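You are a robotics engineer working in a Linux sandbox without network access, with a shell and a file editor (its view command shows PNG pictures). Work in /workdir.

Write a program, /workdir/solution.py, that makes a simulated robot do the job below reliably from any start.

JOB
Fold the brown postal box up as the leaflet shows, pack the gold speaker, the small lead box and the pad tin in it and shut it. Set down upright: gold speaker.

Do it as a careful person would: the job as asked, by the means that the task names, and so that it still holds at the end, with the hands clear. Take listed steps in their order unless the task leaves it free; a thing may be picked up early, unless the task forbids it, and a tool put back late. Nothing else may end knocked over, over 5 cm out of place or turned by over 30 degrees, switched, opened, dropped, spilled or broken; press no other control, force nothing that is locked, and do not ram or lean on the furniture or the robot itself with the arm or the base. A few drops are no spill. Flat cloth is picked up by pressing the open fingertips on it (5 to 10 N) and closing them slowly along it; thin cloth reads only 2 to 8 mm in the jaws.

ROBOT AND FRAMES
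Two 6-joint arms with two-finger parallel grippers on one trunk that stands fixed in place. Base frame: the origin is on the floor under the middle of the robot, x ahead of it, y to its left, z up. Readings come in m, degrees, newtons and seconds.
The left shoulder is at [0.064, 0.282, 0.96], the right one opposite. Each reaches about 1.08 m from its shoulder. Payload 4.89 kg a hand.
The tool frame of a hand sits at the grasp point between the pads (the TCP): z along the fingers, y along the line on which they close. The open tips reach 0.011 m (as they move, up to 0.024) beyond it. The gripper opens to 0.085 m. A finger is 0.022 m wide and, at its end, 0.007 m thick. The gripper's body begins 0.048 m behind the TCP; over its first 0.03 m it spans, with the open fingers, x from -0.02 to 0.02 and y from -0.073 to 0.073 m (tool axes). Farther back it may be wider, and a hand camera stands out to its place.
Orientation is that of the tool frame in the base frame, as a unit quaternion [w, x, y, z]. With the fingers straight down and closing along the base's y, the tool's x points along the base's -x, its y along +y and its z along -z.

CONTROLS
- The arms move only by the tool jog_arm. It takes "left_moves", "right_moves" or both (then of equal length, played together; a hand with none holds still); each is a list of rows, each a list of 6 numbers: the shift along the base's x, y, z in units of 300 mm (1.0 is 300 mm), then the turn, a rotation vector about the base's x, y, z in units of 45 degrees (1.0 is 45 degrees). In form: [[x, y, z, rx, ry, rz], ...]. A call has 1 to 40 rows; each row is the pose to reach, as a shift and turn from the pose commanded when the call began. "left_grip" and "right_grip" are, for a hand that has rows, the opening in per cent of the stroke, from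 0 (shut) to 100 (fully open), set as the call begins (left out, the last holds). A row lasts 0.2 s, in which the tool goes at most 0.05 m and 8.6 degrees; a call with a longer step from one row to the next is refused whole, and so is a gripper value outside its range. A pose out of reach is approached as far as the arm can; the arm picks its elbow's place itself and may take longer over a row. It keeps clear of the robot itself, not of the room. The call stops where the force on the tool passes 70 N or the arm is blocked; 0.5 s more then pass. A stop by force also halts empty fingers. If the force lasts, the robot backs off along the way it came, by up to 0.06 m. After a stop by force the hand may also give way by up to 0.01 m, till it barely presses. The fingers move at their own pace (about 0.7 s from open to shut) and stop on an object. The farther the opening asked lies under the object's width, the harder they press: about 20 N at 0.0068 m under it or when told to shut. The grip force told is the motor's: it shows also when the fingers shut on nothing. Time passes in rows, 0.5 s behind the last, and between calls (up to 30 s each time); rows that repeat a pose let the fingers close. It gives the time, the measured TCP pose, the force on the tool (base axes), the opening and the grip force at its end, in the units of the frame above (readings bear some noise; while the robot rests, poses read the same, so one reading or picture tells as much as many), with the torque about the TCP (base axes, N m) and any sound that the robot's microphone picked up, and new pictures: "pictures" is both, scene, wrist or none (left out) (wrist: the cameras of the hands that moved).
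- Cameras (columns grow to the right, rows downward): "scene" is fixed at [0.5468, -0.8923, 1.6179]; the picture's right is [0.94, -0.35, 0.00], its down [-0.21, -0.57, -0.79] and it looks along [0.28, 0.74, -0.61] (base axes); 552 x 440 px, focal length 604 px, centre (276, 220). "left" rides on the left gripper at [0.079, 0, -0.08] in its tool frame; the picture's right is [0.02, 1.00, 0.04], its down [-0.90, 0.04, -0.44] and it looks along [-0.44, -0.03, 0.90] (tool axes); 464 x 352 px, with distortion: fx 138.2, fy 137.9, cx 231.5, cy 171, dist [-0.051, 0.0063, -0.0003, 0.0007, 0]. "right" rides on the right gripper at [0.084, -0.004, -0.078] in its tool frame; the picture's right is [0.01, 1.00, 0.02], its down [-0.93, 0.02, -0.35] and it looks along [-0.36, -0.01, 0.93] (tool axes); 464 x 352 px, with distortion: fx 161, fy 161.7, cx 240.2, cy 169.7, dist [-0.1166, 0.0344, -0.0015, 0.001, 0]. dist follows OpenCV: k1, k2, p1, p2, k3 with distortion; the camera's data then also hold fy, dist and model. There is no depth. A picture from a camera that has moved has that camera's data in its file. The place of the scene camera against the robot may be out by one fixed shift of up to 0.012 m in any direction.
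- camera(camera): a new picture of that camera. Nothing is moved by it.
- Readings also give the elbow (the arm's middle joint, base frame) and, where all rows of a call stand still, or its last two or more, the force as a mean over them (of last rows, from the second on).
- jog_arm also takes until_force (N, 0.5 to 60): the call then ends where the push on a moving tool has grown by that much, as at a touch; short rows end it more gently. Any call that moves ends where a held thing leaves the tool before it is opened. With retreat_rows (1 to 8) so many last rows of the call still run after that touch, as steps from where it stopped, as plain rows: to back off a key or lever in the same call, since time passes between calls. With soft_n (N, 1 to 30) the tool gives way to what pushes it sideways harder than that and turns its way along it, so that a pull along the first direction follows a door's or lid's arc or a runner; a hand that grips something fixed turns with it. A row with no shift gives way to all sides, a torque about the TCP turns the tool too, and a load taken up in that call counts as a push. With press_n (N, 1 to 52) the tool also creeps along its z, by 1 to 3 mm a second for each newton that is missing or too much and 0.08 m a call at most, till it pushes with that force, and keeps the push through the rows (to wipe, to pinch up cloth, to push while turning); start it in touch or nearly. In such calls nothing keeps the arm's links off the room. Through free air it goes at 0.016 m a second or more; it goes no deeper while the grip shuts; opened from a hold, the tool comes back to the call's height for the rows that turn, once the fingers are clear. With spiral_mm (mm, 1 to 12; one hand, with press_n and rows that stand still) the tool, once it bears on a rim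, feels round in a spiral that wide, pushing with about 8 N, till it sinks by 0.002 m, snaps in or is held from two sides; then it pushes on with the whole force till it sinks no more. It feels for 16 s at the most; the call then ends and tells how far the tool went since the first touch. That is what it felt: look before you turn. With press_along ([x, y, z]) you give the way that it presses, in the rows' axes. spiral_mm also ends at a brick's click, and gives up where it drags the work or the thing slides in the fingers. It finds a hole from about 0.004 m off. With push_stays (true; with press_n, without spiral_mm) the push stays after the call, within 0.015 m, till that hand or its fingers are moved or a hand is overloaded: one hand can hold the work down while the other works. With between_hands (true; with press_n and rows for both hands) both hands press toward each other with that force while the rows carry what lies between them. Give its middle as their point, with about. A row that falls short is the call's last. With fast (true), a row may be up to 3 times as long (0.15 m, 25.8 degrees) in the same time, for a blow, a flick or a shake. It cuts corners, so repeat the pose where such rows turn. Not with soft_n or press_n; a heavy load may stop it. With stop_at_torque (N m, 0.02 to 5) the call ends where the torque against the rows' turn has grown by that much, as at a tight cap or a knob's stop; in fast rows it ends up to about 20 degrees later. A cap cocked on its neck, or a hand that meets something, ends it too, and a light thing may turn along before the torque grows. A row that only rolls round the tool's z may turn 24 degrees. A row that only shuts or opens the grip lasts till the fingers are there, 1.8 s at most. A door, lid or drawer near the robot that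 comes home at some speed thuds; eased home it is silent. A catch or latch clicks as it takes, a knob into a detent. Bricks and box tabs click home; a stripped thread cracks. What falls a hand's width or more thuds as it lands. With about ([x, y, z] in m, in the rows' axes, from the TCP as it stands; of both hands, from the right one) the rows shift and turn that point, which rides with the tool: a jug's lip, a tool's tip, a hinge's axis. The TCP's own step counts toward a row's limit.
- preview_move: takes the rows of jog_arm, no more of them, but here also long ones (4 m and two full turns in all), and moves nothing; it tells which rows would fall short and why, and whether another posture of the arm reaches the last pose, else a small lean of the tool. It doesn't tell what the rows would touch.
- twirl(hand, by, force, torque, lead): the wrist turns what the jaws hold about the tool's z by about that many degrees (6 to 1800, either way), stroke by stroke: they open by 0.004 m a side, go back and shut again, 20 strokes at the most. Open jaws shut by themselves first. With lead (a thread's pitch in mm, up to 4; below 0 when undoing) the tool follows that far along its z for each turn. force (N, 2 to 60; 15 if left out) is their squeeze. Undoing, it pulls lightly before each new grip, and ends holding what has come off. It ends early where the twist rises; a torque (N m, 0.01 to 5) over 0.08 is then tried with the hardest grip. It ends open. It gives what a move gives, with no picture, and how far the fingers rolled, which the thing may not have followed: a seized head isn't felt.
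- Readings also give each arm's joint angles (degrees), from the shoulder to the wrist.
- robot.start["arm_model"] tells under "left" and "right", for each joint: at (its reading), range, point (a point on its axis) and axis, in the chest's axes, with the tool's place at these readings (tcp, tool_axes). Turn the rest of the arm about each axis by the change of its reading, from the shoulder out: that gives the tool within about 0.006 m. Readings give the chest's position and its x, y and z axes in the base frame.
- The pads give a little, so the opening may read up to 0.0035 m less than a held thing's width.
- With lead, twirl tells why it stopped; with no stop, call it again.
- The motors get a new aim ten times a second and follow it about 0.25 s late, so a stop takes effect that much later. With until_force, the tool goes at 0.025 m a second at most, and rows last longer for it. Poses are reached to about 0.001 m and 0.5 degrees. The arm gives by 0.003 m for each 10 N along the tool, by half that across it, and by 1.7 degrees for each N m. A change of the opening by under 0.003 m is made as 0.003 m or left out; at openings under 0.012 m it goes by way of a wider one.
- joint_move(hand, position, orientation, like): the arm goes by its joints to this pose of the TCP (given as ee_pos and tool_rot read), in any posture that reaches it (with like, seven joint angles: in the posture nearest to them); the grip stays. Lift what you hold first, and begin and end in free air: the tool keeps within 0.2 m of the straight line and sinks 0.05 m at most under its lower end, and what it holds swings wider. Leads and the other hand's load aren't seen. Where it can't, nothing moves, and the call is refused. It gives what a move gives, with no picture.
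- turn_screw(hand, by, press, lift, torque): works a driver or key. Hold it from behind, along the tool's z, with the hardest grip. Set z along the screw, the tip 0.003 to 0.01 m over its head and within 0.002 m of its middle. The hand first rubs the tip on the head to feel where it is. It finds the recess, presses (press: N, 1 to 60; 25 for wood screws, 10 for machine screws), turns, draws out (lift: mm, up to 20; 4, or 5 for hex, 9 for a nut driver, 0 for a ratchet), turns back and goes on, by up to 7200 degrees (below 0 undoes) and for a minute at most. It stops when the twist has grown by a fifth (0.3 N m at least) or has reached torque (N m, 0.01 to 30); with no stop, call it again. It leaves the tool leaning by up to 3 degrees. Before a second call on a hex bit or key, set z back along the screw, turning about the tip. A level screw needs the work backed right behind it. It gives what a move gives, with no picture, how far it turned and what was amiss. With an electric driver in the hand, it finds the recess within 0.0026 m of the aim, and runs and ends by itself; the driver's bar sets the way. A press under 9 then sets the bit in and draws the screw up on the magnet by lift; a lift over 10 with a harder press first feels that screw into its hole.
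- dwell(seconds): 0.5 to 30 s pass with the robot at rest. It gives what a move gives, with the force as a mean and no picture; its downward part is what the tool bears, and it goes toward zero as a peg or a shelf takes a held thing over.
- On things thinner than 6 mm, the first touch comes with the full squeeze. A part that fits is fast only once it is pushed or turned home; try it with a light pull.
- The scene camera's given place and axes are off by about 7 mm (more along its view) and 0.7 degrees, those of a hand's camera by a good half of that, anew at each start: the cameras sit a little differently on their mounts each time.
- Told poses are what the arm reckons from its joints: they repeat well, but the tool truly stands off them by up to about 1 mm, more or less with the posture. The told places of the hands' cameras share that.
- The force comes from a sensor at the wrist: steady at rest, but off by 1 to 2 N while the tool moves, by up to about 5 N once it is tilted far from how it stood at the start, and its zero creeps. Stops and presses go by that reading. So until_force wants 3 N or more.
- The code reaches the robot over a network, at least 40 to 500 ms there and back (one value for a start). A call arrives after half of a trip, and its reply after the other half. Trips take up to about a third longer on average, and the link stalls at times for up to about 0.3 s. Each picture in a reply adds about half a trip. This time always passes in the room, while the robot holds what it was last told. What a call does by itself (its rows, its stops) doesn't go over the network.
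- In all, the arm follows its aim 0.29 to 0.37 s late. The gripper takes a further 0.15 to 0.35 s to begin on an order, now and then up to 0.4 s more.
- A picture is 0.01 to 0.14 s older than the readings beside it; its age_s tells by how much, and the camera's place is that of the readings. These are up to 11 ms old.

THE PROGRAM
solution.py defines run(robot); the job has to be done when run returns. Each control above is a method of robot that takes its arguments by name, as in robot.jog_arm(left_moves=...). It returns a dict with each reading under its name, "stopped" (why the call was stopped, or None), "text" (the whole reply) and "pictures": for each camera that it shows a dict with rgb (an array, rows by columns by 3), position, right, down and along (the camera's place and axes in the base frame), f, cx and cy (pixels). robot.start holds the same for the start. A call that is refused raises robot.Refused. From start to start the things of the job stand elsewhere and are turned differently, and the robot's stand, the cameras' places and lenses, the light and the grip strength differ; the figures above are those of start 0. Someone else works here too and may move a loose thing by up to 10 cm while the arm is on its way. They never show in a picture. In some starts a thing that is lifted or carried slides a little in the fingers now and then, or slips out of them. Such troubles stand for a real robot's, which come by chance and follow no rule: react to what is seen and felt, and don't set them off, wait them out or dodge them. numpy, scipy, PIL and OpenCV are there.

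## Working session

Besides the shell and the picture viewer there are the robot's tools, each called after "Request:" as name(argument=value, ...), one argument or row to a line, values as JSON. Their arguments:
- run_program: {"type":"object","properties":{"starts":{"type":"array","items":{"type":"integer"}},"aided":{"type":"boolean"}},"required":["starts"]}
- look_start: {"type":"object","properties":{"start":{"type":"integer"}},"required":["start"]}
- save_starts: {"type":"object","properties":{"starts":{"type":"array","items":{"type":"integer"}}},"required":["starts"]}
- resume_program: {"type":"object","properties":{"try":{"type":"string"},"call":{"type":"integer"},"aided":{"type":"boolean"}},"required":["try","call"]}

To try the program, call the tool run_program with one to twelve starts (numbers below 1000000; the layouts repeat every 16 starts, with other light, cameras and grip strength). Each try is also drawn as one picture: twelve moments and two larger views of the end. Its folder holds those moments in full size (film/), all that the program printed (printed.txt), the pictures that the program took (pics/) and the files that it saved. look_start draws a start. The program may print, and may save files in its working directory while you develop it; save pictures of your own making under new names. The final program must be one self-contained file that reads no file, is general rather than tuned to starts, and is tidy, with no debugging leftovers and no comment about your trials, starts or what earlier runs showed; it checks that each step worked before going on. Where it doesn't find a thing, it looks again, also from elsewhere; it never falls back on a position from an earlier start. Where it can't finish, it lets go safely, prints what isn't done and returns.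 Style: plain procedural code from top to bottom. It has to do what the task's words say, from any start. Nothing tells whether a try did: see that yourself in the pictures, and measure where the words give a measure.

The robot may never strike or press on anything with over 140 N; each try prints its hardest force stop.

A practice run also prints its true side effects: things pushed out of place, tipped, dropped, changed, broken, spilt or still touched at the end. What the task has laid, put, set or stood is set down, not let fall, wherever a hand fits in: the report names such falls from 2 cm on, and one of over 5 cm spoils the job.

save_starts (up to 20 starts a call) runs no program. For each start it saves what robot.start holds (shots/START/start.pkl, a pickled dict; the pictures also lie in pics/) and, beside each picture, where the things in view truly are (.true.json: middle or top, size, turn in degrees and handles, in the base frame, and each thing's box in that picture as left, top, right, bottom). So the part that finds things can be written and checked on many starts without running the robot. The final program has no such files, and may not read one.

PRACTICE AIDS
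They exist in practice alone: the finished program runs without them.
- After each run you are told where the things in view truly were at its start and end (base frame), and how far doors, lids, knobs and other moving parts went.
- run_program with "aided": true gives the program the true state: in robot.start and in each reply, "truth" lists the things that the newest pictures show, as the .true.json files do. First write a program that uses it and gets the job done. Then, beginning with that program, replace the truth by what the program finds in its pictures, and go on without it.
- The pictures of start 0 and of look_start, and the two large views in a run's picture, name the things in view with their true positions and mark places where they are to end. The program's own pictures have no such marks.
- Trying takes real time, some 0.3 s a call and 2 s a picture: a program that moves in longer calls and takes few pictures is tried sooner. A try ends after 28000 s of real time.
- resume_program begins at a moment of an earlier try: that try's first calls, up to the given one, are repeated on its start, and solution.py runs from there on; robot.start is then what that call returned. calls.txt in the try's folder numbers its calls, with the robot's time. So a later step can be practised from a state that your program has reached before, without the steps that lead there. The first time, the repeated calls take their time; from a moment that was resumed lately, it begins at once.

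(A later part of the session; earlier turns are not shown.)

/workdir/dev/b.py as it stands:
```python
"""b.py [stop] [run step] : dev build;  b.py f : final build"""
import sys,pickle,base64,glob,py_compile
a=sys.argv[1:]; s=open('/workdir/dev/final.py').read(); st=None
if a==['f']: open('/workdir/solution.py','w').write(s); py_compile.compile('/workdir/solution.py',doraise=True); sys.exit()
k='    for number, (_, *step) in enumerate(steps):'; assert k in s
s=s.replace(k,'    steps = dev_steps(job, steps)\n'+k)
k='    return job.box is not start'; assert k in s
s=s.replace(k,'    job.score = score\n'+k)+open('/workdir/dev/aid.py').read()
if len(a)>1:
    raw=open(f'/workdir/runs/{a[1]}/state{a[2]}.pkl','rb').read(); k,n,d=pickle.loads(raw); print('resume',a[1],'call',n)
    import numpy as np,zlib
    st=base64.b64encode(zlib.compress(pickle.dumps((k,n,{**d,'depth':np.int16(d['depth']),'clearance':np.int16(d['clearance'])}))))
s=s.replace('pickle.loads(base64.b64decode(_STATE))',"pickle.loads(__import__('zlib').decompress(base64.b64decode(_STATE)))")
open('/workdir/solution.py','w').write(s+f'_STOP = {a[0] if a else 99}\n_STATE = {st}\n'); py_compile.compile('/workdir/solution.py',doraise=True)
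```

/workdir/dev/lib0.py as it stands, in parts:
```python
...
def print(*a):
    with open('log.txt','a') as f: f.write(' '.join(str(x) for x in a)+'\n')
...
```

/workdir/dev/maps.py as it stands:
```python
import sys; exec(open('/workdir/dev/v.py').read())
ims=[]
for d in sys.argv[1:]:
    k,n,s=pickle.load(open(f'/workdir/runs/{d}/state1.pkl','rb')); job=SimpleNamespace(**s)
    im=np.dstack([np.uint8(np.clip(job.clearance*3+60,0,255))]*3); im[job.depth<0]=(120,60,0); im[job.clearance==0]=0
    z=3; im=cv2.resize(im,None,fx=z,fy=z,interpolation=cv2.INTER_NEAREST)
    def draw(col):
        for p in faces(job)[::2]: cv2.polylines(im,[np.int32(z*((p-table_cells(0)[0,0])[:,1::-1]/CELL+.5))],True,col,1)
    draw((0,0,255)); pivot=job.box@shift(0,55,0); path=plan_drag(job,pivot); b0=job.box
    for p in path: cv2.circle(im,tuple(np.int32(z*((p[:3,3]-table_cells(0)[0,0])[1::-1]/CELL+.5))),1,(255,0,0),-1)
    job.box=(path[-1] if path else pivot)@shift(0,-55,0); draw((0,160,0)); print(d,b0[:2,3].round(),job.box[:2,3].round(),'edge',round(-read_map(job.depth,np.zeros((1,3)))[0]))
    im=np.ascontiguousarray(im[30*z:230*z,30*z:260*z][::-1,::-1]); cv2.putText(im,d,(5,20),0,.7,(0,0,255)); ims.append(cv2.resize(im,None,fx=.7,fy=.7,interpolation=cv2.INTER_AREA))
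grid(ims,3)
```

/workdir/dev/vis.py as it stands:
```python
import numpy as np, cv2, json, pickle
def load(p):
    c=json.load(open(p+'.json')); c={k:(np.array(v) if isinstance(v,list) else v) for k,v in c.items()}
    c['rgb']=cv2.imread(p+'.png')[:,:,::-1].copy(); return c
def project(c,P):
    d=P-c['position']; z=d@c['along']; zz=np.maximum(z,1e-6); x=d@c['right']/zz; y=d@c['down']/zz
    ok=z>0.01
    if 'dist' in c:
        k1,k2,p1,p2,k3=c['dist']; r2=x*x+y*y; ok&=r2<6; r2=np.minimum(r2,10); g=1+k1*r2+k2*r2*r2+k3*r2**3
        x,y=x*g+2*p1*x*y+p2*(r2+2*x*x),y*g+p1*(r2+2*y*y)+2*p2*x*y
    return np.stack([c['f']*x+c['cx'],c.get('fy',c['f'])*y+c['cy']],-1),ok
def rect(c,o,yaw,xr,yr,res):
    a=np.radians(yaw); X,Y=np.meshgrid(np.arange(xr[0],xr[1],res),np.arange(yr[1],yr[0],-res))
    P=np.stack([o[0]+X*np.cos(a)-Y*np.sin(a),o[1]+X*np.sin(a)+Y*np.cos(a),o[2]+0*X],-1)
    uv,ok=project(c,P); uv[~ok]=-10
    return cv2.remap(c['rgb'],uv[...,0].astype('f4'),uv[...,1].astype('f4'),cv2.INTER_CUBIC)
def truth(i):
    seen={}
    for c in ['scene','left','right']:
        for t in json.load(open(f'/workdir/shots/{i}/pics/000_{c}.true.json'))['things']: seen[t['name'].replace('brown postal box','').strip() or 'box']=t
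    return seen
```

```bash
cd /workdir && for d in runs/050_* runs/051_* runs/055_*; do echo -n "$d $(( ${d##*start} % 16 )): "; grep " drag " $d/log.txt | python3 -c "
import sys,re
print([max([abs(int(v)) for f in re.findall(r'[LR] \[([-0-9,]*)\]',l) for v in f.split(',')]+[0]) for l in sys.stdin])"; done; python3 dev/p.py 3 1 51_87:f1 f2 23 24 31 32; python3 dev/maps.py 051_start87 >/dev/null; cp tmp/a.png tmp/b.png; python3 dev/p.py 3 1 51_87:f1 f2 23 24 31 32; ls runs/051_start87/film; cat dev/v.py dev/arm.py
```

```text
runs/050_start64 0: [2, 28, 27, 12, 0, 3, 3, 0]
runs/050_start67 3: [0, 37, 38, 15]
runs/050_start69 5: [0, 4, 0, 5, 3, 0]
runs/050_start70 6: [0, 35, 32, 15, 0, 5, 4, 0]
runs/050_start72 8: [0, 28, 34, 34, 13]
runs/050_start73 9: [0, 25, 23, 12]
runs/050_start76 12: [0, 38, 32, 17, 0, 5, 4, 0]
runs/050_start79 15: [0, 36, 40, 17]
runs/051_start81 1: [0, 36, 44, 43, 16]
runs/051_start82 2: [0, 34, 31, 16, 0, 4, 4, 0]
runs/051_start84 4: [0, 32, 40, 39, 14]
runs/051_start86 6: [0, 36, 32, 15, 0, 4, 4, 0]
runs/051_start87 7: [0, 38, 35, 38, 10, 0, 3, 3, 0, 0, 4, 6, 0]
runs/051_start88 8: [0, 28, 32, 34, 15]
runs/051_start90 10: [0, 29, 28, 14, 0, 4, 4, 0]
runs/051_start91 11: [0, 41, 44, 18, 0, 3, 3, 0]
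runs/051_start93 13: [0, 37, 32, 16]
runs/051_start94 14: [0, 40, 36, 45, 15]
runs/051_start95 15: [0, 37, 39, 19]
runs/055_start107 11: [0, 4, 6, 0, 0, 4, 7, 0]
00_0s.png
01_31s.png
02_62s.png
03_111s.png
04_148s.png
05_190s.png
06_244s.png
07_309s.png
08_387s.png
09_540s.png
10_665s.png
11_784s.png
import sys,pickle,json,time; sys.path.insert(0,'/workdir/dev')
import vis
exec(''.join(open(f'/workdir/dev/{n}.py').read() for n in ('final',)))
HALF=0.5
_H = [61, 63, 59.5, 58.5, 64.5, 63.5, 59.5, 62.5, 60, 58.5, 59, 58, 59.5, 61, 59, 63.5]
np.set_printoptions(precision=2,suppress=True,linewidth=200)
def tjob(i):
    b=vis.truth(i)['box']; job=SimpleNamespace(L=b['size'][0]*1000,W=b['size'][1]*1000,H=_H[i%16],mount={h:np.zeros(6) for h in HANDS},folds={}); set_size(job,job.L,job.W,job.H)
    job.box=shift(b['centre'][0]*1000,b['centre'][1]*1000,(b['centre'][2]*1000-1.5+sum(b['foot_top_z'])*1000-3)/3)@turn('z',b['yaw']); return job
def start_views(i):
    p=pickle.load(open(f'/workdir/shots/{i}/start.pkl','rb'))['pictures']; return {h:make_view(h,p[h]) for h in p}
def overlay(job,view,z=2,m=None):
    im=cv2.resize(np.uint8(view.image[:,:,::-1]),None,fx=z,fy=z,interpolation=cv2.INTER_CUBIC)
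    for b in borders(faces(job)[1::2]):
        p=project(job,view,b); p=p[p[:,0]!=-999]
        if len(p): cv2.polylines(im,[np.int32(((p+.5)*z-.5)*16)],True,(0,0,255),1,cv2.LINE_AA,4)
    if m is not None:
        for p in m[1]: cv2.circle(im,tuple(np.int32((p+.5)*z)),1,(0,255,0),-1)
    return im
def grid(ims,cols):
    while len(ims)%cols: ims.append(ims[0]*0)
    cv2.imwrite('/workdir/tmp/a.png',np.vstack([np.hstack(ims[k:k+cols]) for k in range(0,len(ims),cols)]))
import glob,os
def run_views(d):
    out=[]; J=SimpleNamespace(white={})
    for p in sorted(glob.glob(f'/workdir/runs/{d}/pics/*.png')):
        n,h=os.path.basename(p)[:-4].split('_')
        if int(n) and h!='scene': v=make_view(J,h,vis.load(p[:-4])); v.n=int(n); v.path=p[:-4]; out.append(v)
    return out
def balanced(v): return v.colours
def state(d,k):
    _,n,s=pickle.load(open(f'/workdir/runs/{d}/state{k}.pkl','rb')); return SimpleNamespace(**s)
def view_at(job,d,call):
    run=f'/workdir/runs/{d}'
    cams=[int(l.split()[0]) for l in open(run+'/calls.txt') if l.strip().endswith('camera')]; P=[p for p in sorted(glob.glob(run+'/pics/*.png')) if '/000_' not in p]
    cams=cams[len(cams)-len(P):]; k=min(range(len(cams)),key=lambda k:abs(cams[k]-call)); f=P[k]
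    return make_view(job,f[:-4].split('_')[-1],vis.load(f[:-4]))
def photo_calls(d,step,again=None):
    out=[];k=-1;n=-1
    for l in open(f'/workdir/runs/{d}/log.txt'):
        if l.startswith('=='): k=int(l.split()[1]); n+=k==step
        elif k==step and again in (None,n) and (' photograph ' in l or ' peek ' in l): out.append(int(l.split()[0]))
    return out
"""IK along the replica's track: reach, joint limits, arm-arm clearance."""
import numpy as np, pickle, cv2
AM=pickle.load(open('/workdir/shots/13/start.pkl','rb'))['arm_model']; J=[0,1,3,4,5,6]; CH=np.array([0,0,.96])
def fk(h,q):
    m=AM[h]; R=np.eye(3); t=np.zeros(3); P=[];A=[]
    for k,j in enumerate(J):
        p=np.array(m['point'][j]); a=np.array(m['axis'][j]); P.append(R@p+t); A.append(R@a)
        r=cv2.Rodrigues(a*np.radians(q[k]-m['at'][j]))[0]; t=t+R@(p-r@p); R=R@r
    return R@m['tcp']+t+CH,R@np.array(m['tool_axes']).T,np.array(P)+CH,np.array(A)
def ik(h,q,p,R):
    q=np.array(q,float); lim=np.array(AM[h]['range'])[J]
    for it in range(30):
        p0,R0,P,A=fk(h,q); e=np.r_[p-p0,cv2.Rodrigues(R@R0.T)[0][:,0]*.3]
        if np.abs(e).max()<1e-4: break
        Jm=np.vstack([np.cross(A,p0-P).T,A.T*.3]); dq=np.degrees(Jm.T@np.linalg.solve(Jm@Jm.T+1e-5*np.eye(6),e))
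        q=np.clip(q+dq*min(1,15/np.abs(dq).max()),lim[:,0],lim[:,1])
    return q,np.linalg.norm(e)
def balls(h,q):
    p,R,P,A=fk(h,q); out=[]
    def cap(n,a,b,r):
        for u in np.linspace(0,1,int(np.linalg.norm(b-a)/.015)+2): out.append((n,a+(b-a)*u,r))
    T=lambda *v: p+R@np.array(v)/1000
    off=A[1]*((P[1]-P[2])@A[1])
    cap('upper',P[1],P[2]+off,.06); cap('fore',P[2],P[3],.045); cap('w1',P[3]-(P[4]-P[3])*.2,P[4],.045); W=T(0,0,-242)
    cap('w2',P[4]-(W-P[4])*.3,W,.045); cap('w3',T(0,0,-270),T(0,0,-110),.042)
    cap('cam',T(80,0,-95),T(95,0,-95),.026); cap('knuckle',T(0,-48,-66),T(0,48,-66),.022); cap('finger',T(0,0,12),T(0,0,-20),.013); cap('foll',T(0,-22,-32),T(0,22,-32),.019)
    return [o[0] for o in out],np.array([o[1] for o in out]),np.array([o[2] for o in out])
def report(s,marks):
    """marks: list of (time,name): a line for each span ending there"""
    q={h:np.array(AM[h]['at'])[J] for h in AM}; T=[f[0] for f in s.frames]; k=0
    for t1,name in marks:
        best=(9,'',0); st={h:dict(err=0,el=999,elx=0,j6=0,j5=999,xmax=0,xmin=9,z=9) for h in AM}
        while k<len(T) and T[k]<=t1:
            B={}
            for h in AM:
                p,R,o=s.frames[k][4][h]; q[h],e=ik(h,q[h],p,R); d=st[h]; B[h]=b=balls(h,q[h]); n=np.array(b[0])
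                low=(b[1][:,2]-b[2]<s.z+.27)&(n!='upper')
                d.update(err=max(d['err'],e),el=min(d['el'],q[h][2]),elx=max(d['elx'],q[h][2]),j6=max(d['j6'],abs(q[h][5])),j5=min(d['j5'],q[h][4],180-q[h][4]),z=min(d['z'],(b[1][:,2]-b[2])[(n!='finger')&(n!='foll')].min()-s.z))
                if low.any(): d.update(xmax=max(d['xmax'],(b[1][low,0]+b[2][low]).max()),xmin=min(d['xmin'],(b[1][low,0]-b[2][low]).min()))
            a,b=B['left'],B['right']; D=np.linalg.norm(a[1][:,None]-b[1],axis=2)-a[2][:,None]-b[2]; i,j=np.unravel_index(D.argmin(),D.shape)
            if D[i,j]<best[0]: best=(D[i,j],a[0][i]+'~'+b[0][j],T[k])
            k+=1
        print(f'{name:12s} gap {best[0]*1000:.0f} {best[1]}@{best[2]:.1f}',*[f"| {h[0]} {'ERR%.0f '%(d['err']*1000) if d['err']>.001 else ''}el{d['el']:.0f}-{d['elx']:.0f} j6:{d['j6']:.0f} j5:{d['j5']:.0f} x{d['xmin']:.2f}-{d['xmax']:.2f} z{d['z']*1000:.0f}" for h,d in st.items()])
```

View /workdir/tmp/a.png

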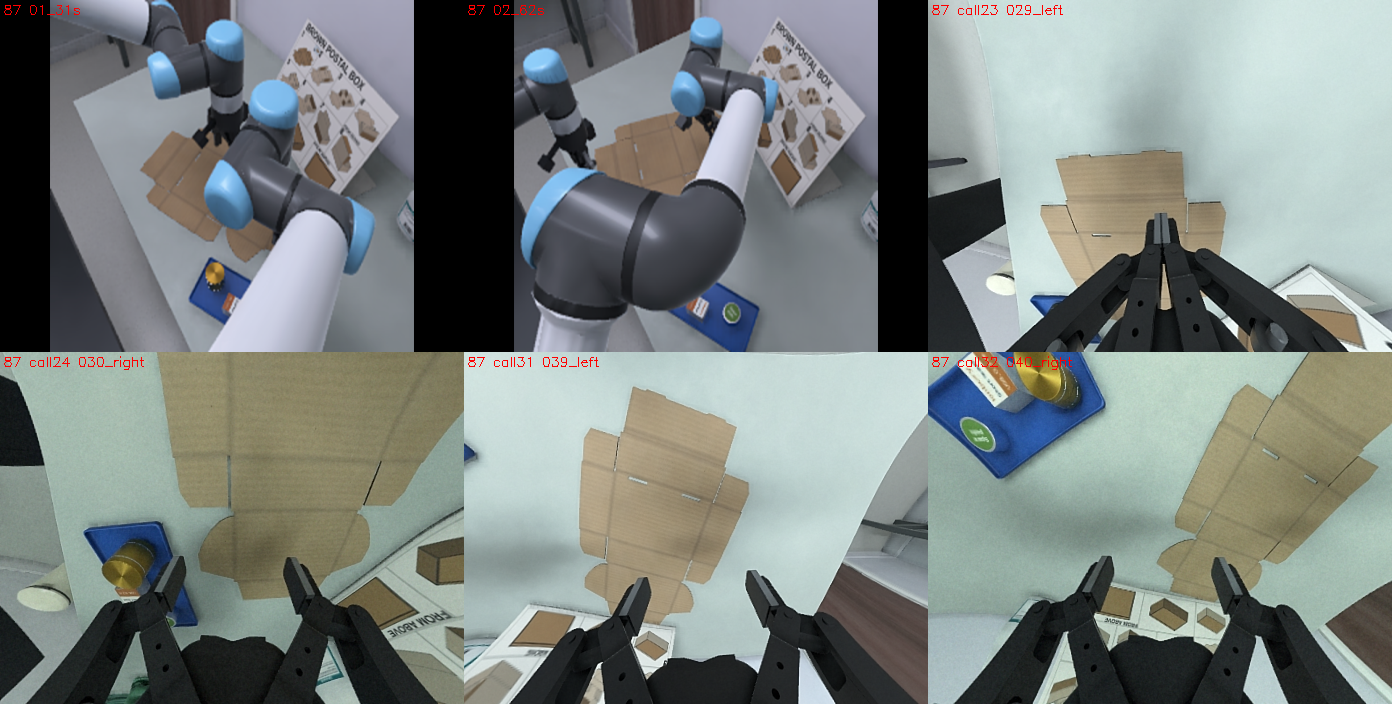

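View /workdir/tmp/b.png

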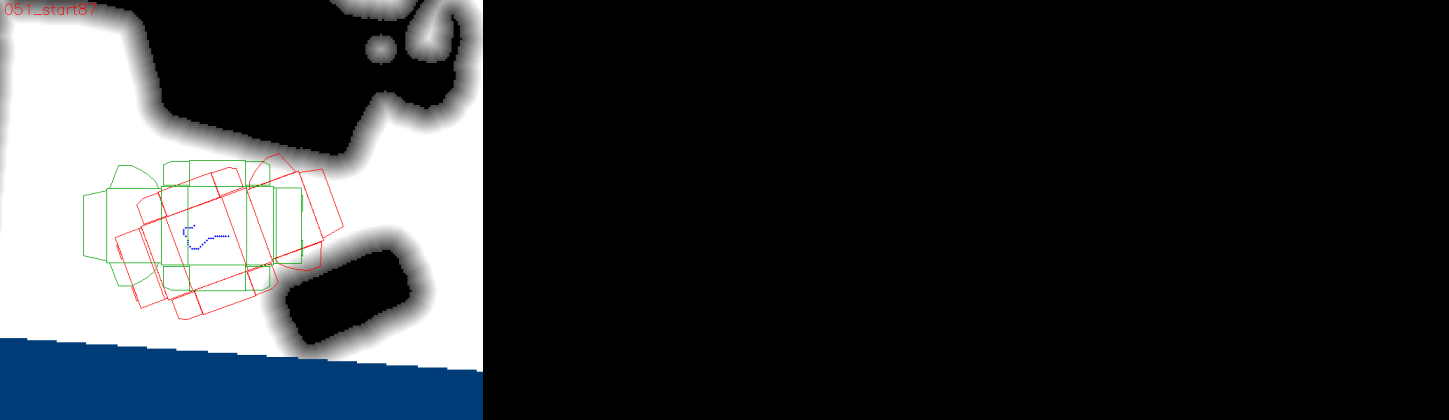

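```bash
cd /workdir && cat > dev/ends.py <<'E'
"""ends.py run: first frame (red/cyan) overlaid with last frame"""
import sys,glob,cv2,numpy as np
ims=[]
for d in sorted(glob.glob(f'/workdir/runs/{sys.argv[1]}_*')):
    F=sorted(glob.glob(d+'/film/*.png')); a,b=(cv2.imread(F[k]) for k in (0,-1))
    im=cv2.addWeighted(a,.35,b,.65,0); w=np.flatnonzero(im.max((0,2))>0); im=im[:,w[0]:w[-1]]; im=cv2.resize(im,(380,303),interpolation=cv2.INTER_AREA); cv2.putText(im,d.split('start')[1],(3,16),0,.6,(0,0,255),2); ims.append(im)
while len(ims)%4: ims.append(ims[0]*0)
cv2.imwrite('/workdir/tmp/a.png',np.vstack([np.hstack(ims[k:k+4]) for k in range(0,len(ims),4)]))
E
python3 dev/ends.py 054
```

```text
(no output)
```

View /workdir/tmp/a.png

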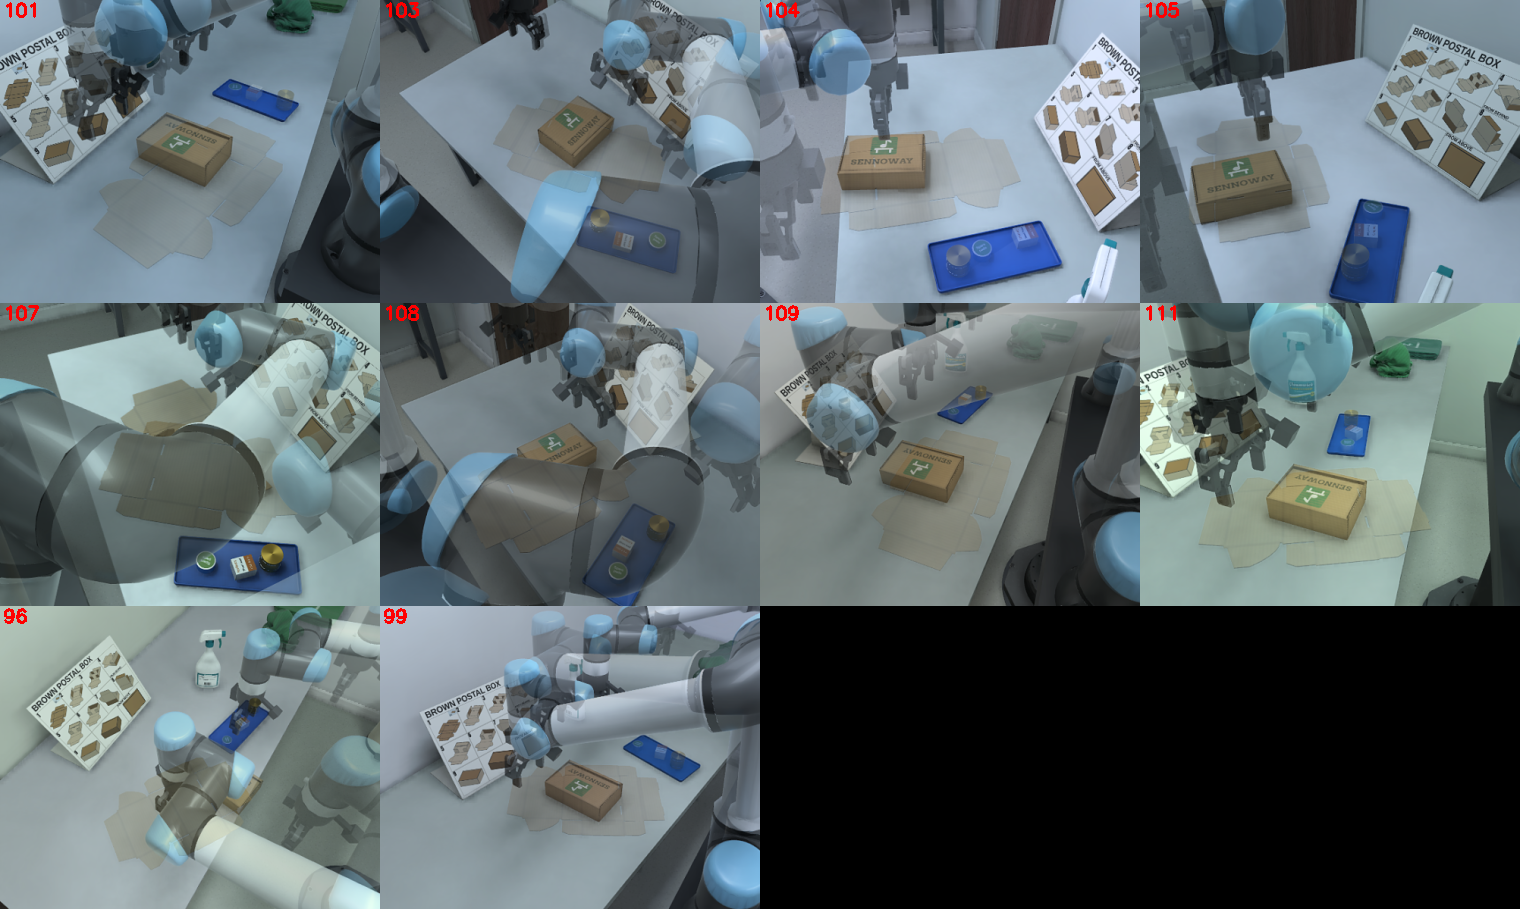

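```bash
cd /workdir; python3 dev/b.py; grep -h -B3 -A1 "held thing left" runs/051_start86/log.txt runs/051_start93/log.txt | grep -E "travel|pick|place" | cut -c1-260
```

```text
290 pick 612.9 R
291 pick 615.4 R o37.3
292 pick 617.3 R o36.0g5
293 travel 618.7 R stopped in row 4 (right hand): the held thing left the tool; the commanded pose is now the measured one
95 travel 203.7 L o56.0 r [2,2,28]
262 pick 581.5 R
263 pick 584.0 R o46.4g30
264 travel 585.6 R [0,0,-2]
265 travel 588.9 R e[-19,-116,5] heard: thud stopped in row 13 (right hand): the held thing left the tool; the commanded pose is now the measured one
```

Request:
run_program(
  starts=[112,113,114,115,116,117,118,119,120,121,122,123],
)

```text
start 112: the program ran to its end; ended at 794 s after 336 calls; force stops 0; side effects: none; picture: runs/060_start112/film.png
truly, at the start (base frame, m): brown postal box middle [0.802, 0.245, 0.74], turned -25.0 degrees; gold speaker middle [0.851, -0.245, 0.768], turned 43.0 degrees; brown postal box inside top [0.803, 0.247, 0.741], turned -25.0 degrees; small lead box middle [0.845, -0.144, 0.758], turned -14.0 degrees; pad tin middle [0.846, -0.035, 0.755], turned 138.0 degrees; brown postal box left back ear middle [0.727, 0.38, 0.74], turned to 0.0 degrees (shut 90.0, open 0.0); brown postal box left side middle [0.689, 0.298, 0.74], turned to -0.0 degrees (shut 90.0, open 0.0); brown postal box left lid wing middle [0.779, 0.462, 0.74], turned to 0.0 degrees (shut 90.0, open 0.0); brown postal box left front ear middle [0.651, 0.217, 0.74], turned to -0.0 degrees (shut 90.0, open 0.0); brown postal box back wall middle [0.842, 0.331, 0.74], turned to -0.0 degrees (shut 90.0, open 0.0); brown postal box lid middle [0.88, 0.412, 0.74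], turned to -0.0 degrees (shut 90.0, open 0.0); brown postal box front wall middle [0.762, 0.16, 0.74], turned to -0.0 degrees (shut 90.0, open 0.0); order tray middle [0.852, -0.139, 0.745], turned 177.0 degrees; brown postal box lid flap middle [0.915, 0.488, 0.74], turned to -0.0 degrees (shut 90.0, open 0.0); brown postal box wall top middle [0.748, 0.129, 0.74], turned to 0.0 degrees (shut 90.0, open 0.0); brown postal box inner wall middle [0.734, 0.099, 0.74], turned to 0.0 degrees (shut 90.0, open 0.0)
truly, at the end (base frame, m): brown postal box middle [0.739, 0.116, 0.74], turned -3.0 degrees; brown postal box wall top middle [0.736, 0.055, 0.801], turned to 85.3 degrees (shut 90.0, open 0.0); brown postal box lid middle [0.739, 0.123, 0.798], turned to 94.6 degrees (shut 90.0, open 0.0); brown postal box front wall middle [0.735, 0.052, 0.77], turned to 89.6 degrees (shut 90.0, open 0.0); brown postal box inner wall middle [0.736, 0.059, 0.771], turned to 94.0 degrees (shut 90.0, open 0.0); brown postal box lid flap middle [0.736, 0.064, 0.769], turned to 85.3 degrees (shut 90.0, open 0.0); brown postal box right side middle [0.834, 0.111, 0.77], turned to 89.7 degrees (shut 90.0, open 0.0); brown postal box back wall middle [0.742, 0.181, 0.77], turned to 88.1 degrees (shut 90.0, open 0.0); brown postal box left side middle [0.644, 0.121, 0.77], turned to 89.7 degrees (shut 90.0, open 0.0); order tray middle [0.852, -0.14, 0.745], turned 177.0 degrees
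truly, parts that move: brown postal box left back ear turns from 90 (shut) to 0 (open) degrees: 0 at the start, -71 to 152.9 on the way, 89.7 at the end; brown postal box left side turns from 90 (shut) to 0 (open) degrees: -0 at the start, -0 to 159 on the way, 89.7 at the end; brown postal box left lid wing turns from 90 (shut) to 0 (open) degrees: 0 at the start, 0 to 172 on the way, 95.5 at the end; brown postal box left front ear turns from 90 (shut) to 0 (open) degrees: -0 at the start, -71.3 to 153.4 on the way, 89.6 at the end; brown postal box back wall turns from 90 (shut) to 0 (open) degrees: -0 at the start, -0.7 to 90.5 on the way, 88.1 at the end; brown postal box lid turns from 90 (shut) to 0 (open) degrees: -0 at the start, -0.1 to 94.6 on the way, 94.6 at the end; brown postal box front wall turns from 90 (shut) to 0 (open) degrees: -0 at the start, -0.4 to 90.5 on the way, 89.6 at the end; brown postal box lid flap turns from 90 (shut) to 0 (open) degrees: -0 at the start, -22.2 to 107.8 on the way, 85.3 at the end

start 113: the program ran to its end; ended at 737 s after 325 calls; force stops 0; side effects: none; picture: runs/060_start113/film.png
truly, at the start (base frame, m): brown postal box middle [0.489, 0.056, 0.744], turned -64.0 degrees; gold speaker middle [0.48, -0.19, 0.772], turned 146.0 degrees; brown postal box inside top [0.49, 0.057, 0.745], turned -64.0 degrees; small lead box middle [0.564, -0.212, 0.761], turned -76.0 degrees; pad tin middle [0.642, -0.177, 0.759], turned -130.0 degrees; spray bottle middle [0.522, -0.475, 0.877], turned -133.0 degrees; order tray middle [0.569, -0.187, 0.748], turned 107.0 degrees; brown postal box back wall middle [0.576, 0.098, 0.744], turned to -0.0 degrees (shut 90.0, open 0.0); brown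 postal box lid middle [0.659, 0.138, 0.744], turned to -0.0 degrees (shut 90.0, open 0.0); brown postal box left back ear middle [0.511, 0.219, 0.744], turned to 0.0 degrees (shut 90.0, open 0.0); brown postal box left lid wing middle [0.608, 0.251, 0.744], turned to 0.0 degrees (shut 90.0, open 0.0); brown postal box left side middle [0.429, 0.179, 0.744], turned to -0.0 degrees (shut 90.0, open 0.0); brown postal box lid flap middle [0.737, 0.176, 0.744], turned to -0.0 degrees (shut 90.0, open 0.0); brown postal box right lid wing middle [0.715, 0.028, 0.744], turned to 0.0 degrees (shut 90.0, open 0.0); brown postal box right front ear middle [0.464, -0.108, 0.744], turned to -0.0 degrees (shut 90.0, open 0.0); brown postal box right side middle [0.548, -0.067, 0.744], turned to -0.0 degrees (shut 90.0, open 0.0)
truly, at the end (base frame, m): brown postal box wall top middle [0.545, 0.102, 0.807], turned to 85.7 degrees (shut 90.0, open 0.0); brown postal box lid middle [0.548, 0.171, 0.805], turned to 94.0 degrees (shut 90.0, open 0.0); brown postal box front wall middle [0.545, 0.098, 0.776], turned to 89.6 degrees (shut 90.0, open 0.0); brown postal box inner wall middle [0.545, 0.105, 0.776], turned to 93.7 degrees (shut 90.0, open 0.0); brown postal box lid flap middle [0.545, 0.11, 0.775], turned to 85.9 degrees (shut 90.0, open 0.0); brown postal box right side middle [0.653, 0.159, 0.776], turned to 89.6 degrees (shut 90.0, open 0.0); brown postal box back wall middle [0.55, 0.23, 0.776], turned to 88.1 degrees (shut 90.0, open 0.0); brown postal box left side middle [0.443, 0.168, 0.776], turned to 89.6 degrees (shut 90.0, open 0.0); order tray middle [0.569, -0.187, 0.748], turned 107.0 degrees; postal box leaflet middle [0.906, 0.081, 0.875], turned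 -96.0 degrees
truly, parts that move: brown postal box back wall turns from 90 (shut) to 0 (open) degrees: -0 at the start, -0.5 to 90.4 on the way, 88.1 at the end; brown postal box lid turns from 90 (shut) to 0 (open) degrees: -0 at the start, -0.1 to 94 on the way, 94 at the end; brown postal box left back ear turns from 90 (shut) to 0 (open) degrees: 0 at the start, -74 to 155.6 on the way, 89.7 at the end; brown postal box left lid wing turns from 90 (shut) to 0 (open) degrees: 0 at the start, 0 to 172 on the way, 95.2 at the end; brown postal box left side turns from 90 (shut) to 0 (open) degrees: -0 at the start, -0 to 160 on the way, 89.6 at the end; brown postal box lid flap turns from 90 (shut) to 0 (open) degrees: -0 at the start, -20.1 to 109.5 on the way, 85.9 at the end; brown postal box right lid wing turns from 90 (shut) to 0 (open) degrees: 0 at the start, 0 to 172 on the way, 95.1 at the end; brown postal box right front ear turns from 90 (shut) to 0 (open) degrees: -0 at the start, -71.2 to 154.6 on the way, 89.6 at the end

start 114: the program ran to its end; ended at 767 s after 341 calls; force stops 0; side effects: none; picture: runs/060_start114/film.png
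truly, at the start (base frame, m): brown postal box middle [0.532, 0.164, 0.743], turned -98.0 degrees; gold speaker middle [0.593, -0.158, 0.771], turned 11.0 degrees; brown postal box inside top [0.534, 0.164, 0.744], turned -98.0 degrees; small lead box middle [0.516, -0.132, 0.76], turned -90.0 degrees; pad tin middle [0.421, -0.122, 0.756], turned 178.0 degrees; spray bottle middle [0.591, -0.387, 0.876], turned 109.0 degrees; brown postal box left back ear middle [0.637, 0.285, 0.743], turned to 0.0 degrees (shut 90.0, open 0.0); brown postal box back wall middle [0.621, 0.151, 0.743], turned to -0.0 degrees (shut 90.0, open 0.0); brown postal box left side middle [0.552, 0.298, 0.743], turned to -0.0 degrees (shut 90.0, open 0.0); order tray middle [0.502, -0.145, 0.747], turned -91.0 degrees; brown postal box left lid wing middle [0.725, 0.26, 0.743], turned to 0.0 degrees (shut 90.0, open 0.0); brown postal box lid middle [0.705, 0.139, 0.743], turned to -0.0 degrees (shut 90.0, open 0.0); brown postal box left front ear middle [0.465, 0.311, 0.743], turned to -0.0 degrees (shut 90.0, open 0.0); brown postal box front wall middle [0.443, 0.177, 0.743], turned to -0.0 degrees (shut 90.0, open 0.0); brown postal box wall top middle [0.411, 0.182, 0.743], turned to -0.0 degrees (shut 90.0, open 0.0); brown postal box lid flap middle [0.784, 0.127, 0.743], turned to -0.0 degrees (shut 90.0, open 0.0)
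truly, at the end (base frame, m): brown postal box wall top middle [0.544, 0.146, 0.802], turned to 87.0 degrees (shut 90.0, open 0.0); brown postal box lid middle [0.547, 0.209, 0.799], turned to 94.9 degrees (shut 90.0, open 0.0); brown postal box front wall middle [0.543, 0.142, 0.773], turned to 89.5 degrees (shut 90.0, open 0.0); brown postal box inner wall middle [0.544, 0.15, 0.773], turned to 92.3 degrees (shut 90.0, open 0.0); brown postal box lid flap middle [0.544, 0.154, 0.771], turned to 84.9 degrees (shut 90.0, open 0.0); brown postal box right side middle [0.652, 0.198, 0.772], turned to 89.8 degrees (shut 90.0, open 0.0); brown postal box back wall middle [0.549, 0.263, 0.772], turned to 88.1 degrees (shut 90.0, open 0.0); brown postal box left lid wing middle [0.448, 0.212, 0.778], turned to 95.4 degrees (shut 90.0, open 0.0); brown postal box left side middle [0.441, 0.207, 0.772], turned to 89.8 degrees (shut 90.0, open 0.0); order tray middle [0.502, -0.144, 0.747], turned -91.0 degrees; postal box leaflet middle [0.94, 0.191, 0.874], turned -88.0 degrees
truly, parts that move: brown postal box left back ear turns from 90 (shut) to 0 (open) degrees: 0 at the start, -70.4 to 152.2 on the way, 89.5 at the end; brown postal box back wall turns from 90 (shut) to 0 (open) degrees: -0 at the start, -0.9 to 90.5 on the way, 88.1 at the end; brown postal box left side turns from 90 (shut) to 0 (open) degrees: -0 at the start, -0 to 158.8 on the way, 89.8 at the end; brown postal box left lid wing turns from 90 (shut) to 0 (open) degrees: 0 at the start, 0 to 172 on the way, 95.4 at the end; brown postal box lid turns from 90 (shut) to 0 (open) degrees: -0 at the start, -0.1 to 94.9 on the way, 94.9 at the end; brown postal box left front ear turns from 90 (shut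) to 0 (open) degrees: -0 at the start, -70.4 to 154.2 on the way, 89.6 at the end; brown postal box front wall turns from 90 (shut) to 0 (open) degrees: -0 at the start, -0.9 to 90.6 on the way, 89.5 at the end; brown postal box wall top turns from 90 (shut) to 0 (open) degrees: -0 at the start, -0.1 to 94.9 on the way, 87 at the end

start 115: the program ran to its end; ended at 740 s after 314 calls; force stops 0; side effects: none; picture: runs/060_start115/film.png
truly, at the start (base frame, m): brown postal box middle [0.506, 0.142, 0.738], turned -58.0 degrees; gold speaker middle [0.364, -0.133, 0.766], turned -70.0 degrees; brown postal box inside top [0.507, 0.143, 0.74], turned -58.0 degrees; small lead box middle [0.436, -0.16, 0.756], turned 12.0 degrees; pad tin middle [0.523, -0.15, 0.752], turned 6.0 degrees; brown postal box left lid wing middle [0.601, 0.341, 0.738], turned to 0.0 degrees (shut 90.0, open 0.0); brown postal box lid middle [0.661, 0.239, 0.738], turned to -0.0 degrees (shut 90.0, open 0.0); brown postal box back wall middle [0.586, 0.192, 0.738], turned to -0.0 degrees (shut 90.0, open 0.0); brown postal box left back ear middle [0.514, 0.301, 0.738], turned to 0.0 degrees (shut 90.0, open 0.0); brown postal box lid flap middle [0.733, 0.284, 0.738], turned to -0.0 degrees (shut 90.0, open 0.0); brown postal box right lid wing middle [0.726, 0.14, 0.738], turned to 0.0 degrees (shut 90.0, open 0.0); brown postal box left side middle [0.436, 0.253, 0.738], turned to -0.0 degrees (shut 90.0, open 0.0); brown postal box right back ear middle [0.652, 0.079, 0.738], turned to 0.0 degrees (shut 90.0, open 0.0); order tray middle [0.43, -0.149, 0.743], turned 77.0 degrees; brown postal box right side middle [0.575, 0.031, 0.738], turned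 to -0.0 degrees (shut 90.0, open 0.0); postal box leaflet middle [0.922, 0.173, 0.87], turned -101.0 degrees
truly, at the end (base frame, m): brown postal box wall top middle [0.557, 0.11, 0.797], turned to 90.7 degrees (shut 90.0, open 0.0); brown postal box lid middle [0.56, 0.178, 0.794], turned to 95.0 degrees (shut 90.0, open 0.0); brown postal box front wall middle [0.557, 0.106, 0.768], turned to 89.5 degrees (shut 90.0, open 0.0); brown postal box inner wall middle [0.558, 0.113, 0.768], turned to 88.6 degrees (shut 90.0, open 0.0); brown postal box lid flap middle [0.558, 0.118, 0.766], turned to 84.7 degrees (shut 90.0, open 0.0); brown postal box right side middle [0.661, 0.168, 0.768], turned to 89.8 degrees (shut 90.0, open 0.0); brown postal box left lid wing middle [0.465, 0.18, 0.772], turned to 96.2 degrees (shut 90.0, open 0.0); brown postal box back wall middle [0.562, 0.237, 0.768], turned to 88.0 degrees (shut 90.0, open 0.0); brown postal box left side middle [0.458, 0.175, 0.768], turned to 89.8 degrees (shut 90.0, open 0.0); order tray middle [0.43, -0.149, 0.743], turned 77.0 degrees; postal box leaflet middle [0.922, 0.173, 0.87], turned -101.0 degrees; spray bottle middle [0.839, -0.209, 0.872], turned -8.0 degrees
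truly, parts that move: brown postal box left lid wing turns from 90 (shut) to 0 (open) degrees: 0 at the start, 0 to 172 on the way, 96.2 at the end; brown postal box lid turns from 90 (shut) to 0 (open) degrees: -0 at the start, -0.2 to 95 on the way, 95 at the end; brown postal box back wall turns from 90 (shut) to 0 (open) degrees: -0 at the start, -0.8 to 90.5 on the way, 88 at the end; brown postal box left back ear turns from 90 (shut) to 0 (open) degrees: 0 at the start, -71.5 to 152.9 on the way, 89.5 at the end; brown postal box lid flap turns from 90 (shut) to 0 (open) degrees: -0 at the start, -18.5 to 110.9 on the way, 84.7 at the end; brown postal box right lid wing turns from 90 (shut) to 0 (open) degrees: 0 at the start, 0 to 172 on the way, 96.3 at the end; brown postal box left side turns from 90 (shut) to 0 (open) degrees: -0 at the start, -0 to 159.1 on the way, 89.8 at the end; brown postal box right back ear turns from 90 (shut) to 0 (open) degrees: 0 at the start, -69.6 to 152.4 on the way, 89.5 at the end

start 116: the program ran to its end; ended at 744 s after 340 calls; force stops 0; side effects: none; picture: runs/060_start116/film.png
truly, at the start (base frame, m): brown postal box middle [0.503, 0.137, 0.748], turned -81.0 degrees; gold speaker middle [0.526, -0.134, 0.777], turned -94.0 degrees; brown postal box inside top [0.505, 0.137, 0.75], turned -81.0 degrees; small lead box middle [0.477, -0.213, 0.766], turned -127.0 degrees; pad tin middle [0.455, -0.267, 0.762], turned -150.0 degrees; brown postal box back wall middle [0.603, 0.153, 0.748], turned to -0.0 degrees (shut 90.0, open 0.0); brown postal box left side middle [0.483, 0.265, 0.748], turned to -0.0 degrees (shut 90.0, open 0.0); brown postal box left back ear middle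 [0.576, 0.28, 0.748], turned to 0.0 degrees (shut 90.0, open 0.0); brown postal box front wall middle [0.404, 0.121, 0.748], turned to -0.0 degrees (shut 90.0, open 0.0); brown postal box right side middle [0.524, 0.008, 0.748], turned to -0.0 degrees (shut 90.0, open 0.0); brown postal box right back ear middle [0.618, 0.024, 0.748], turned to 0.0 degrees (shut 90.0, open 0.0); brown postal box lid middle [0.697, 0.168, 0.748], turned to -0.0 degrees (shut 90.0, open 0.0); spray bottle middle [0.687, -0.329, 0.881], turned -142.0 degrees; brown postal box wall top middle [0.369, 0.115, 0.748], turned to -0.0 degrees (shut 90.0, open 0.0); brown postal box left front ear middle [0.389, 0.25, 0.748], turned to -0.0 degrees (shut 90.0, open 0.0); brown postal box right front ear middle [0.43, -0.007, 0.748], turned to -0.0 degrees (shut 90.0, open 0.0)
truly, at the end (base frame, m): brown postal box wall top middle [0.579, 0.23, 0.812], turned to 89.5 degrees (shut 90.0, open 0.0); brown postal box lid middle [0.58, 0.302, 0.808], turned to 94.7 degrees (shut 90.0, open 0.0); brown postal box front wall middle [0.579, 0.226, 0.78], turned to 89.6 degrees (shut 90.0, open 0.0); brown postal box inner wall middle [0.579, 0.233, 0.78], turned to 89.9 degrees (shut 90.0, open 0.0); brown postal box lid flap middle [0.579, 0.238, 0.778], turned to 85.1 degrees (shut 90.0, open 0.0); brown postal box right side middle [0.679, 0.293, 0.78], turned to 89.8 degrees (shut 90.0, open 0.0); brown postal box back wall middle [0.582, 0.365, 0.78], turned to 88.2 degrees (shut 90.0, open 0.0); brown postal box left lid wing middle [0.489, 0.302, 0.785], turned to 96.2 degrees (shut 90.0, open 0.0); brown postal box left side middle [0.482, 0.297, 0.78], turned to 89.7 degrees (shut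 90.0, open 0.0); brown postal box left back ear middle [0.513, 0.362, 0.78], turned to 89.5 degrees (shut 90.0, open 0.0); postal box leaflet middle [0.936, 0.12, 0.879], turned -82.0 degrees
truly, parts that move: brown postal box back wall turns from 90 (shut) to 0 (open) degrees: -0 at the start, -1.9 to 90.4 on the way, 88.2 at the end; brown postal box left side turns from 90 (shut) to 0 (open) degrees: -0 at the start, -0 to 159.3 on the way, 89.7 at the end; brown postal box left back ear turns from 90 (shut) to 0 (open) degrees: 0 at the start, -71.7 to 156.5 on the way, 89.5 at the end; brown postal box front wall turns from 90 (shut) to 0 (open) degrees: -0 at the start, -0.7 to 90.5 on the way, 89.6 at the end; brown postal box right side turns from 90 (shut) to 0 (open) degrees: -0 at the start, -0 to 159.4 on the way, 89.8 at the end; brown postal box right back ear turns from 90 (shut) to 0 (open) degrees: 0 at the start, -71.7 to 155.1 on the way, 89.6 at the end; brown postal box lid turns from 90 (shut) to 0 (open) degrees: -0 at the start, -0.9 to 94.7 on the way, 94.7 at the end; brown postal box wall top turns from 90 (shut) to 0 (open) degrees: -0 at the start, -0.2 to 93.9 on the way, 89.5 at the end

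start 117: the program ran to its end; ended at 766 s after 323 calls; force stops 0; side effects: none; picture: runs/060_start117/film.png
truly, at the start (base frame, m): brown postal box middle [0.449, 0.295, 0.733], turned -7.0 degrees; gold speaker middle [0.37, -0.054, 0.76], turned 20.0 degrees; brown postal box inside top [0.449, 0.296, 0.734], turned -7.0 degrees; small lead box middle [0.472, -0.065, 0.75], turned 177.0 degrees; pad tin middle [0.534, -0.055, 0.748], turned -69.0 degrees; order tray middle [0.463, -0.051, 0.737], turned 84.0 degrees; brown postal box back wall middle [0.461, 0.392, 0.733], turned to -0.0 degrees (shut 90.0, open 0.0); brown postal box lid middle [0.472, 0.484, 0.733], turned to -0.0 degrees (shut 90.0, open 0.0); brown postal box right back ear middle [0.59, 0.37, 0.733], turned to 0.0 degrees (shut 90.0, open 0.0); brown postal box left back ear middle [0.33, 0.401, 0.733], turned to 0.0 degrees (shut 90.0, open 0.0); brown postal box right side middle [0.579, 0.279, 0.733], turned to -0.0 degrees (shut 90.0, open 0.0); brown postal box right lid wing middle [0.589, 0.473, 0.733], turned to 0.0 degrees (shut 90.0, open 0.0); brown postal box left side middle [0.318, 0.31, 0.733], turned to -0.0 degrees (shut 90.0, open 0.0); brown postal box left lid wing middle [0.355, 0.501, 0.733], turned to 0.0 degrees (shut 90.0, open 0.0); brown postal box inner wall middle [0.429, 0.128, 0.733], turned to 0.0 degrees (shut 90.0, open 0.0); spray bottle middle [0.886, -0.078, 0.866], turned -83.0 degrees
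truly, at the end (base frame, m): brown postal box wall top middle [0.513, 0.236, 0.797], turned to 86.7 degrees (shut 90.0, open 0.0); brown postal box lid middle [0.516, 0.305, 0.794], turned to 94.5 degrees (shut 90.0, open 0.0); brown postal box front wall middle [0.513, 0.233, 0.765], turned to 89.6 degrees (shut 90.0, open 0.0); brown postal box inner wall middle [0.514, 0.24, 0.766], turned to 92.6 degrees (shut 90.0, open 0.0); brown postal box lid flap middle [0.514, 0.244, 0.764], turned to 85.4 degrees (shut 90.0, open 0.0); brown postal box right side middle [0.615, 0.294, 0.765], turned to 89.7 degrees (shut 90.0, open 0.0); brown postal box back wall middle [0.519, 0.365, 0.765], turned to 88.2 degrees (shut 90.0, open 0.0); brown postal box left side middle [0.417, 0.302, 0.765], turned to 89.7 degrees (shut 90.0, open 0.0); postal box leaflet middle [0.835, 0.329, 0.864], turned -89.0 degrees; order tray middle [0.463, -0.052, 0.737], turned 84.0 degrees
truly, parts that move: brown postal box back wall turns from 90 (shut) to 0 (open) degrees: -0 at the start, -0.7 to 90.4 on the way, 88.2 at the end; brown postal box lid turns from 90 (shut) to 0 (open) degrees: -0 at the start, -0.1 to 94.5 on the way, 94.5 at the end; brown postal box right back ear turns from 90 (shut) to 0 (open) degrees: 0 at the start, -71.8 to 153.5 on the way, 89.5 at the end; brown postal box left back ear turns from 90 (shut) to 0 (open) degrees: 0 at the start, -71.6 to 155.9 on the way, 89.6 at the end; brown postal box right side turns from 90 (shut) to 0 (open) degrees: -0 at the start, -0 to 159.3 on the way, 89.7 at the end; brown postal box right lid wing turns from 90 (shut) to 0 (open) degrees: 0 at the start, 0 to 172 on the way, 96.1 at the end; brown postal box left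 side turns from 90 (shut) to 0 (open) degrees: -0 at the start, -0 to 159.2 on the way, 89.7 at the end; brown postal box left lid wing turns from 90 (shut) to 0 (open) degrees: 0 at the start, 0 to 172 on the way, 96.1 at the end

start 118: the program ran to its end; ended at 743 s after 329 calls; force stops 0; side effects: none; picture: runs/060_start118/film.png
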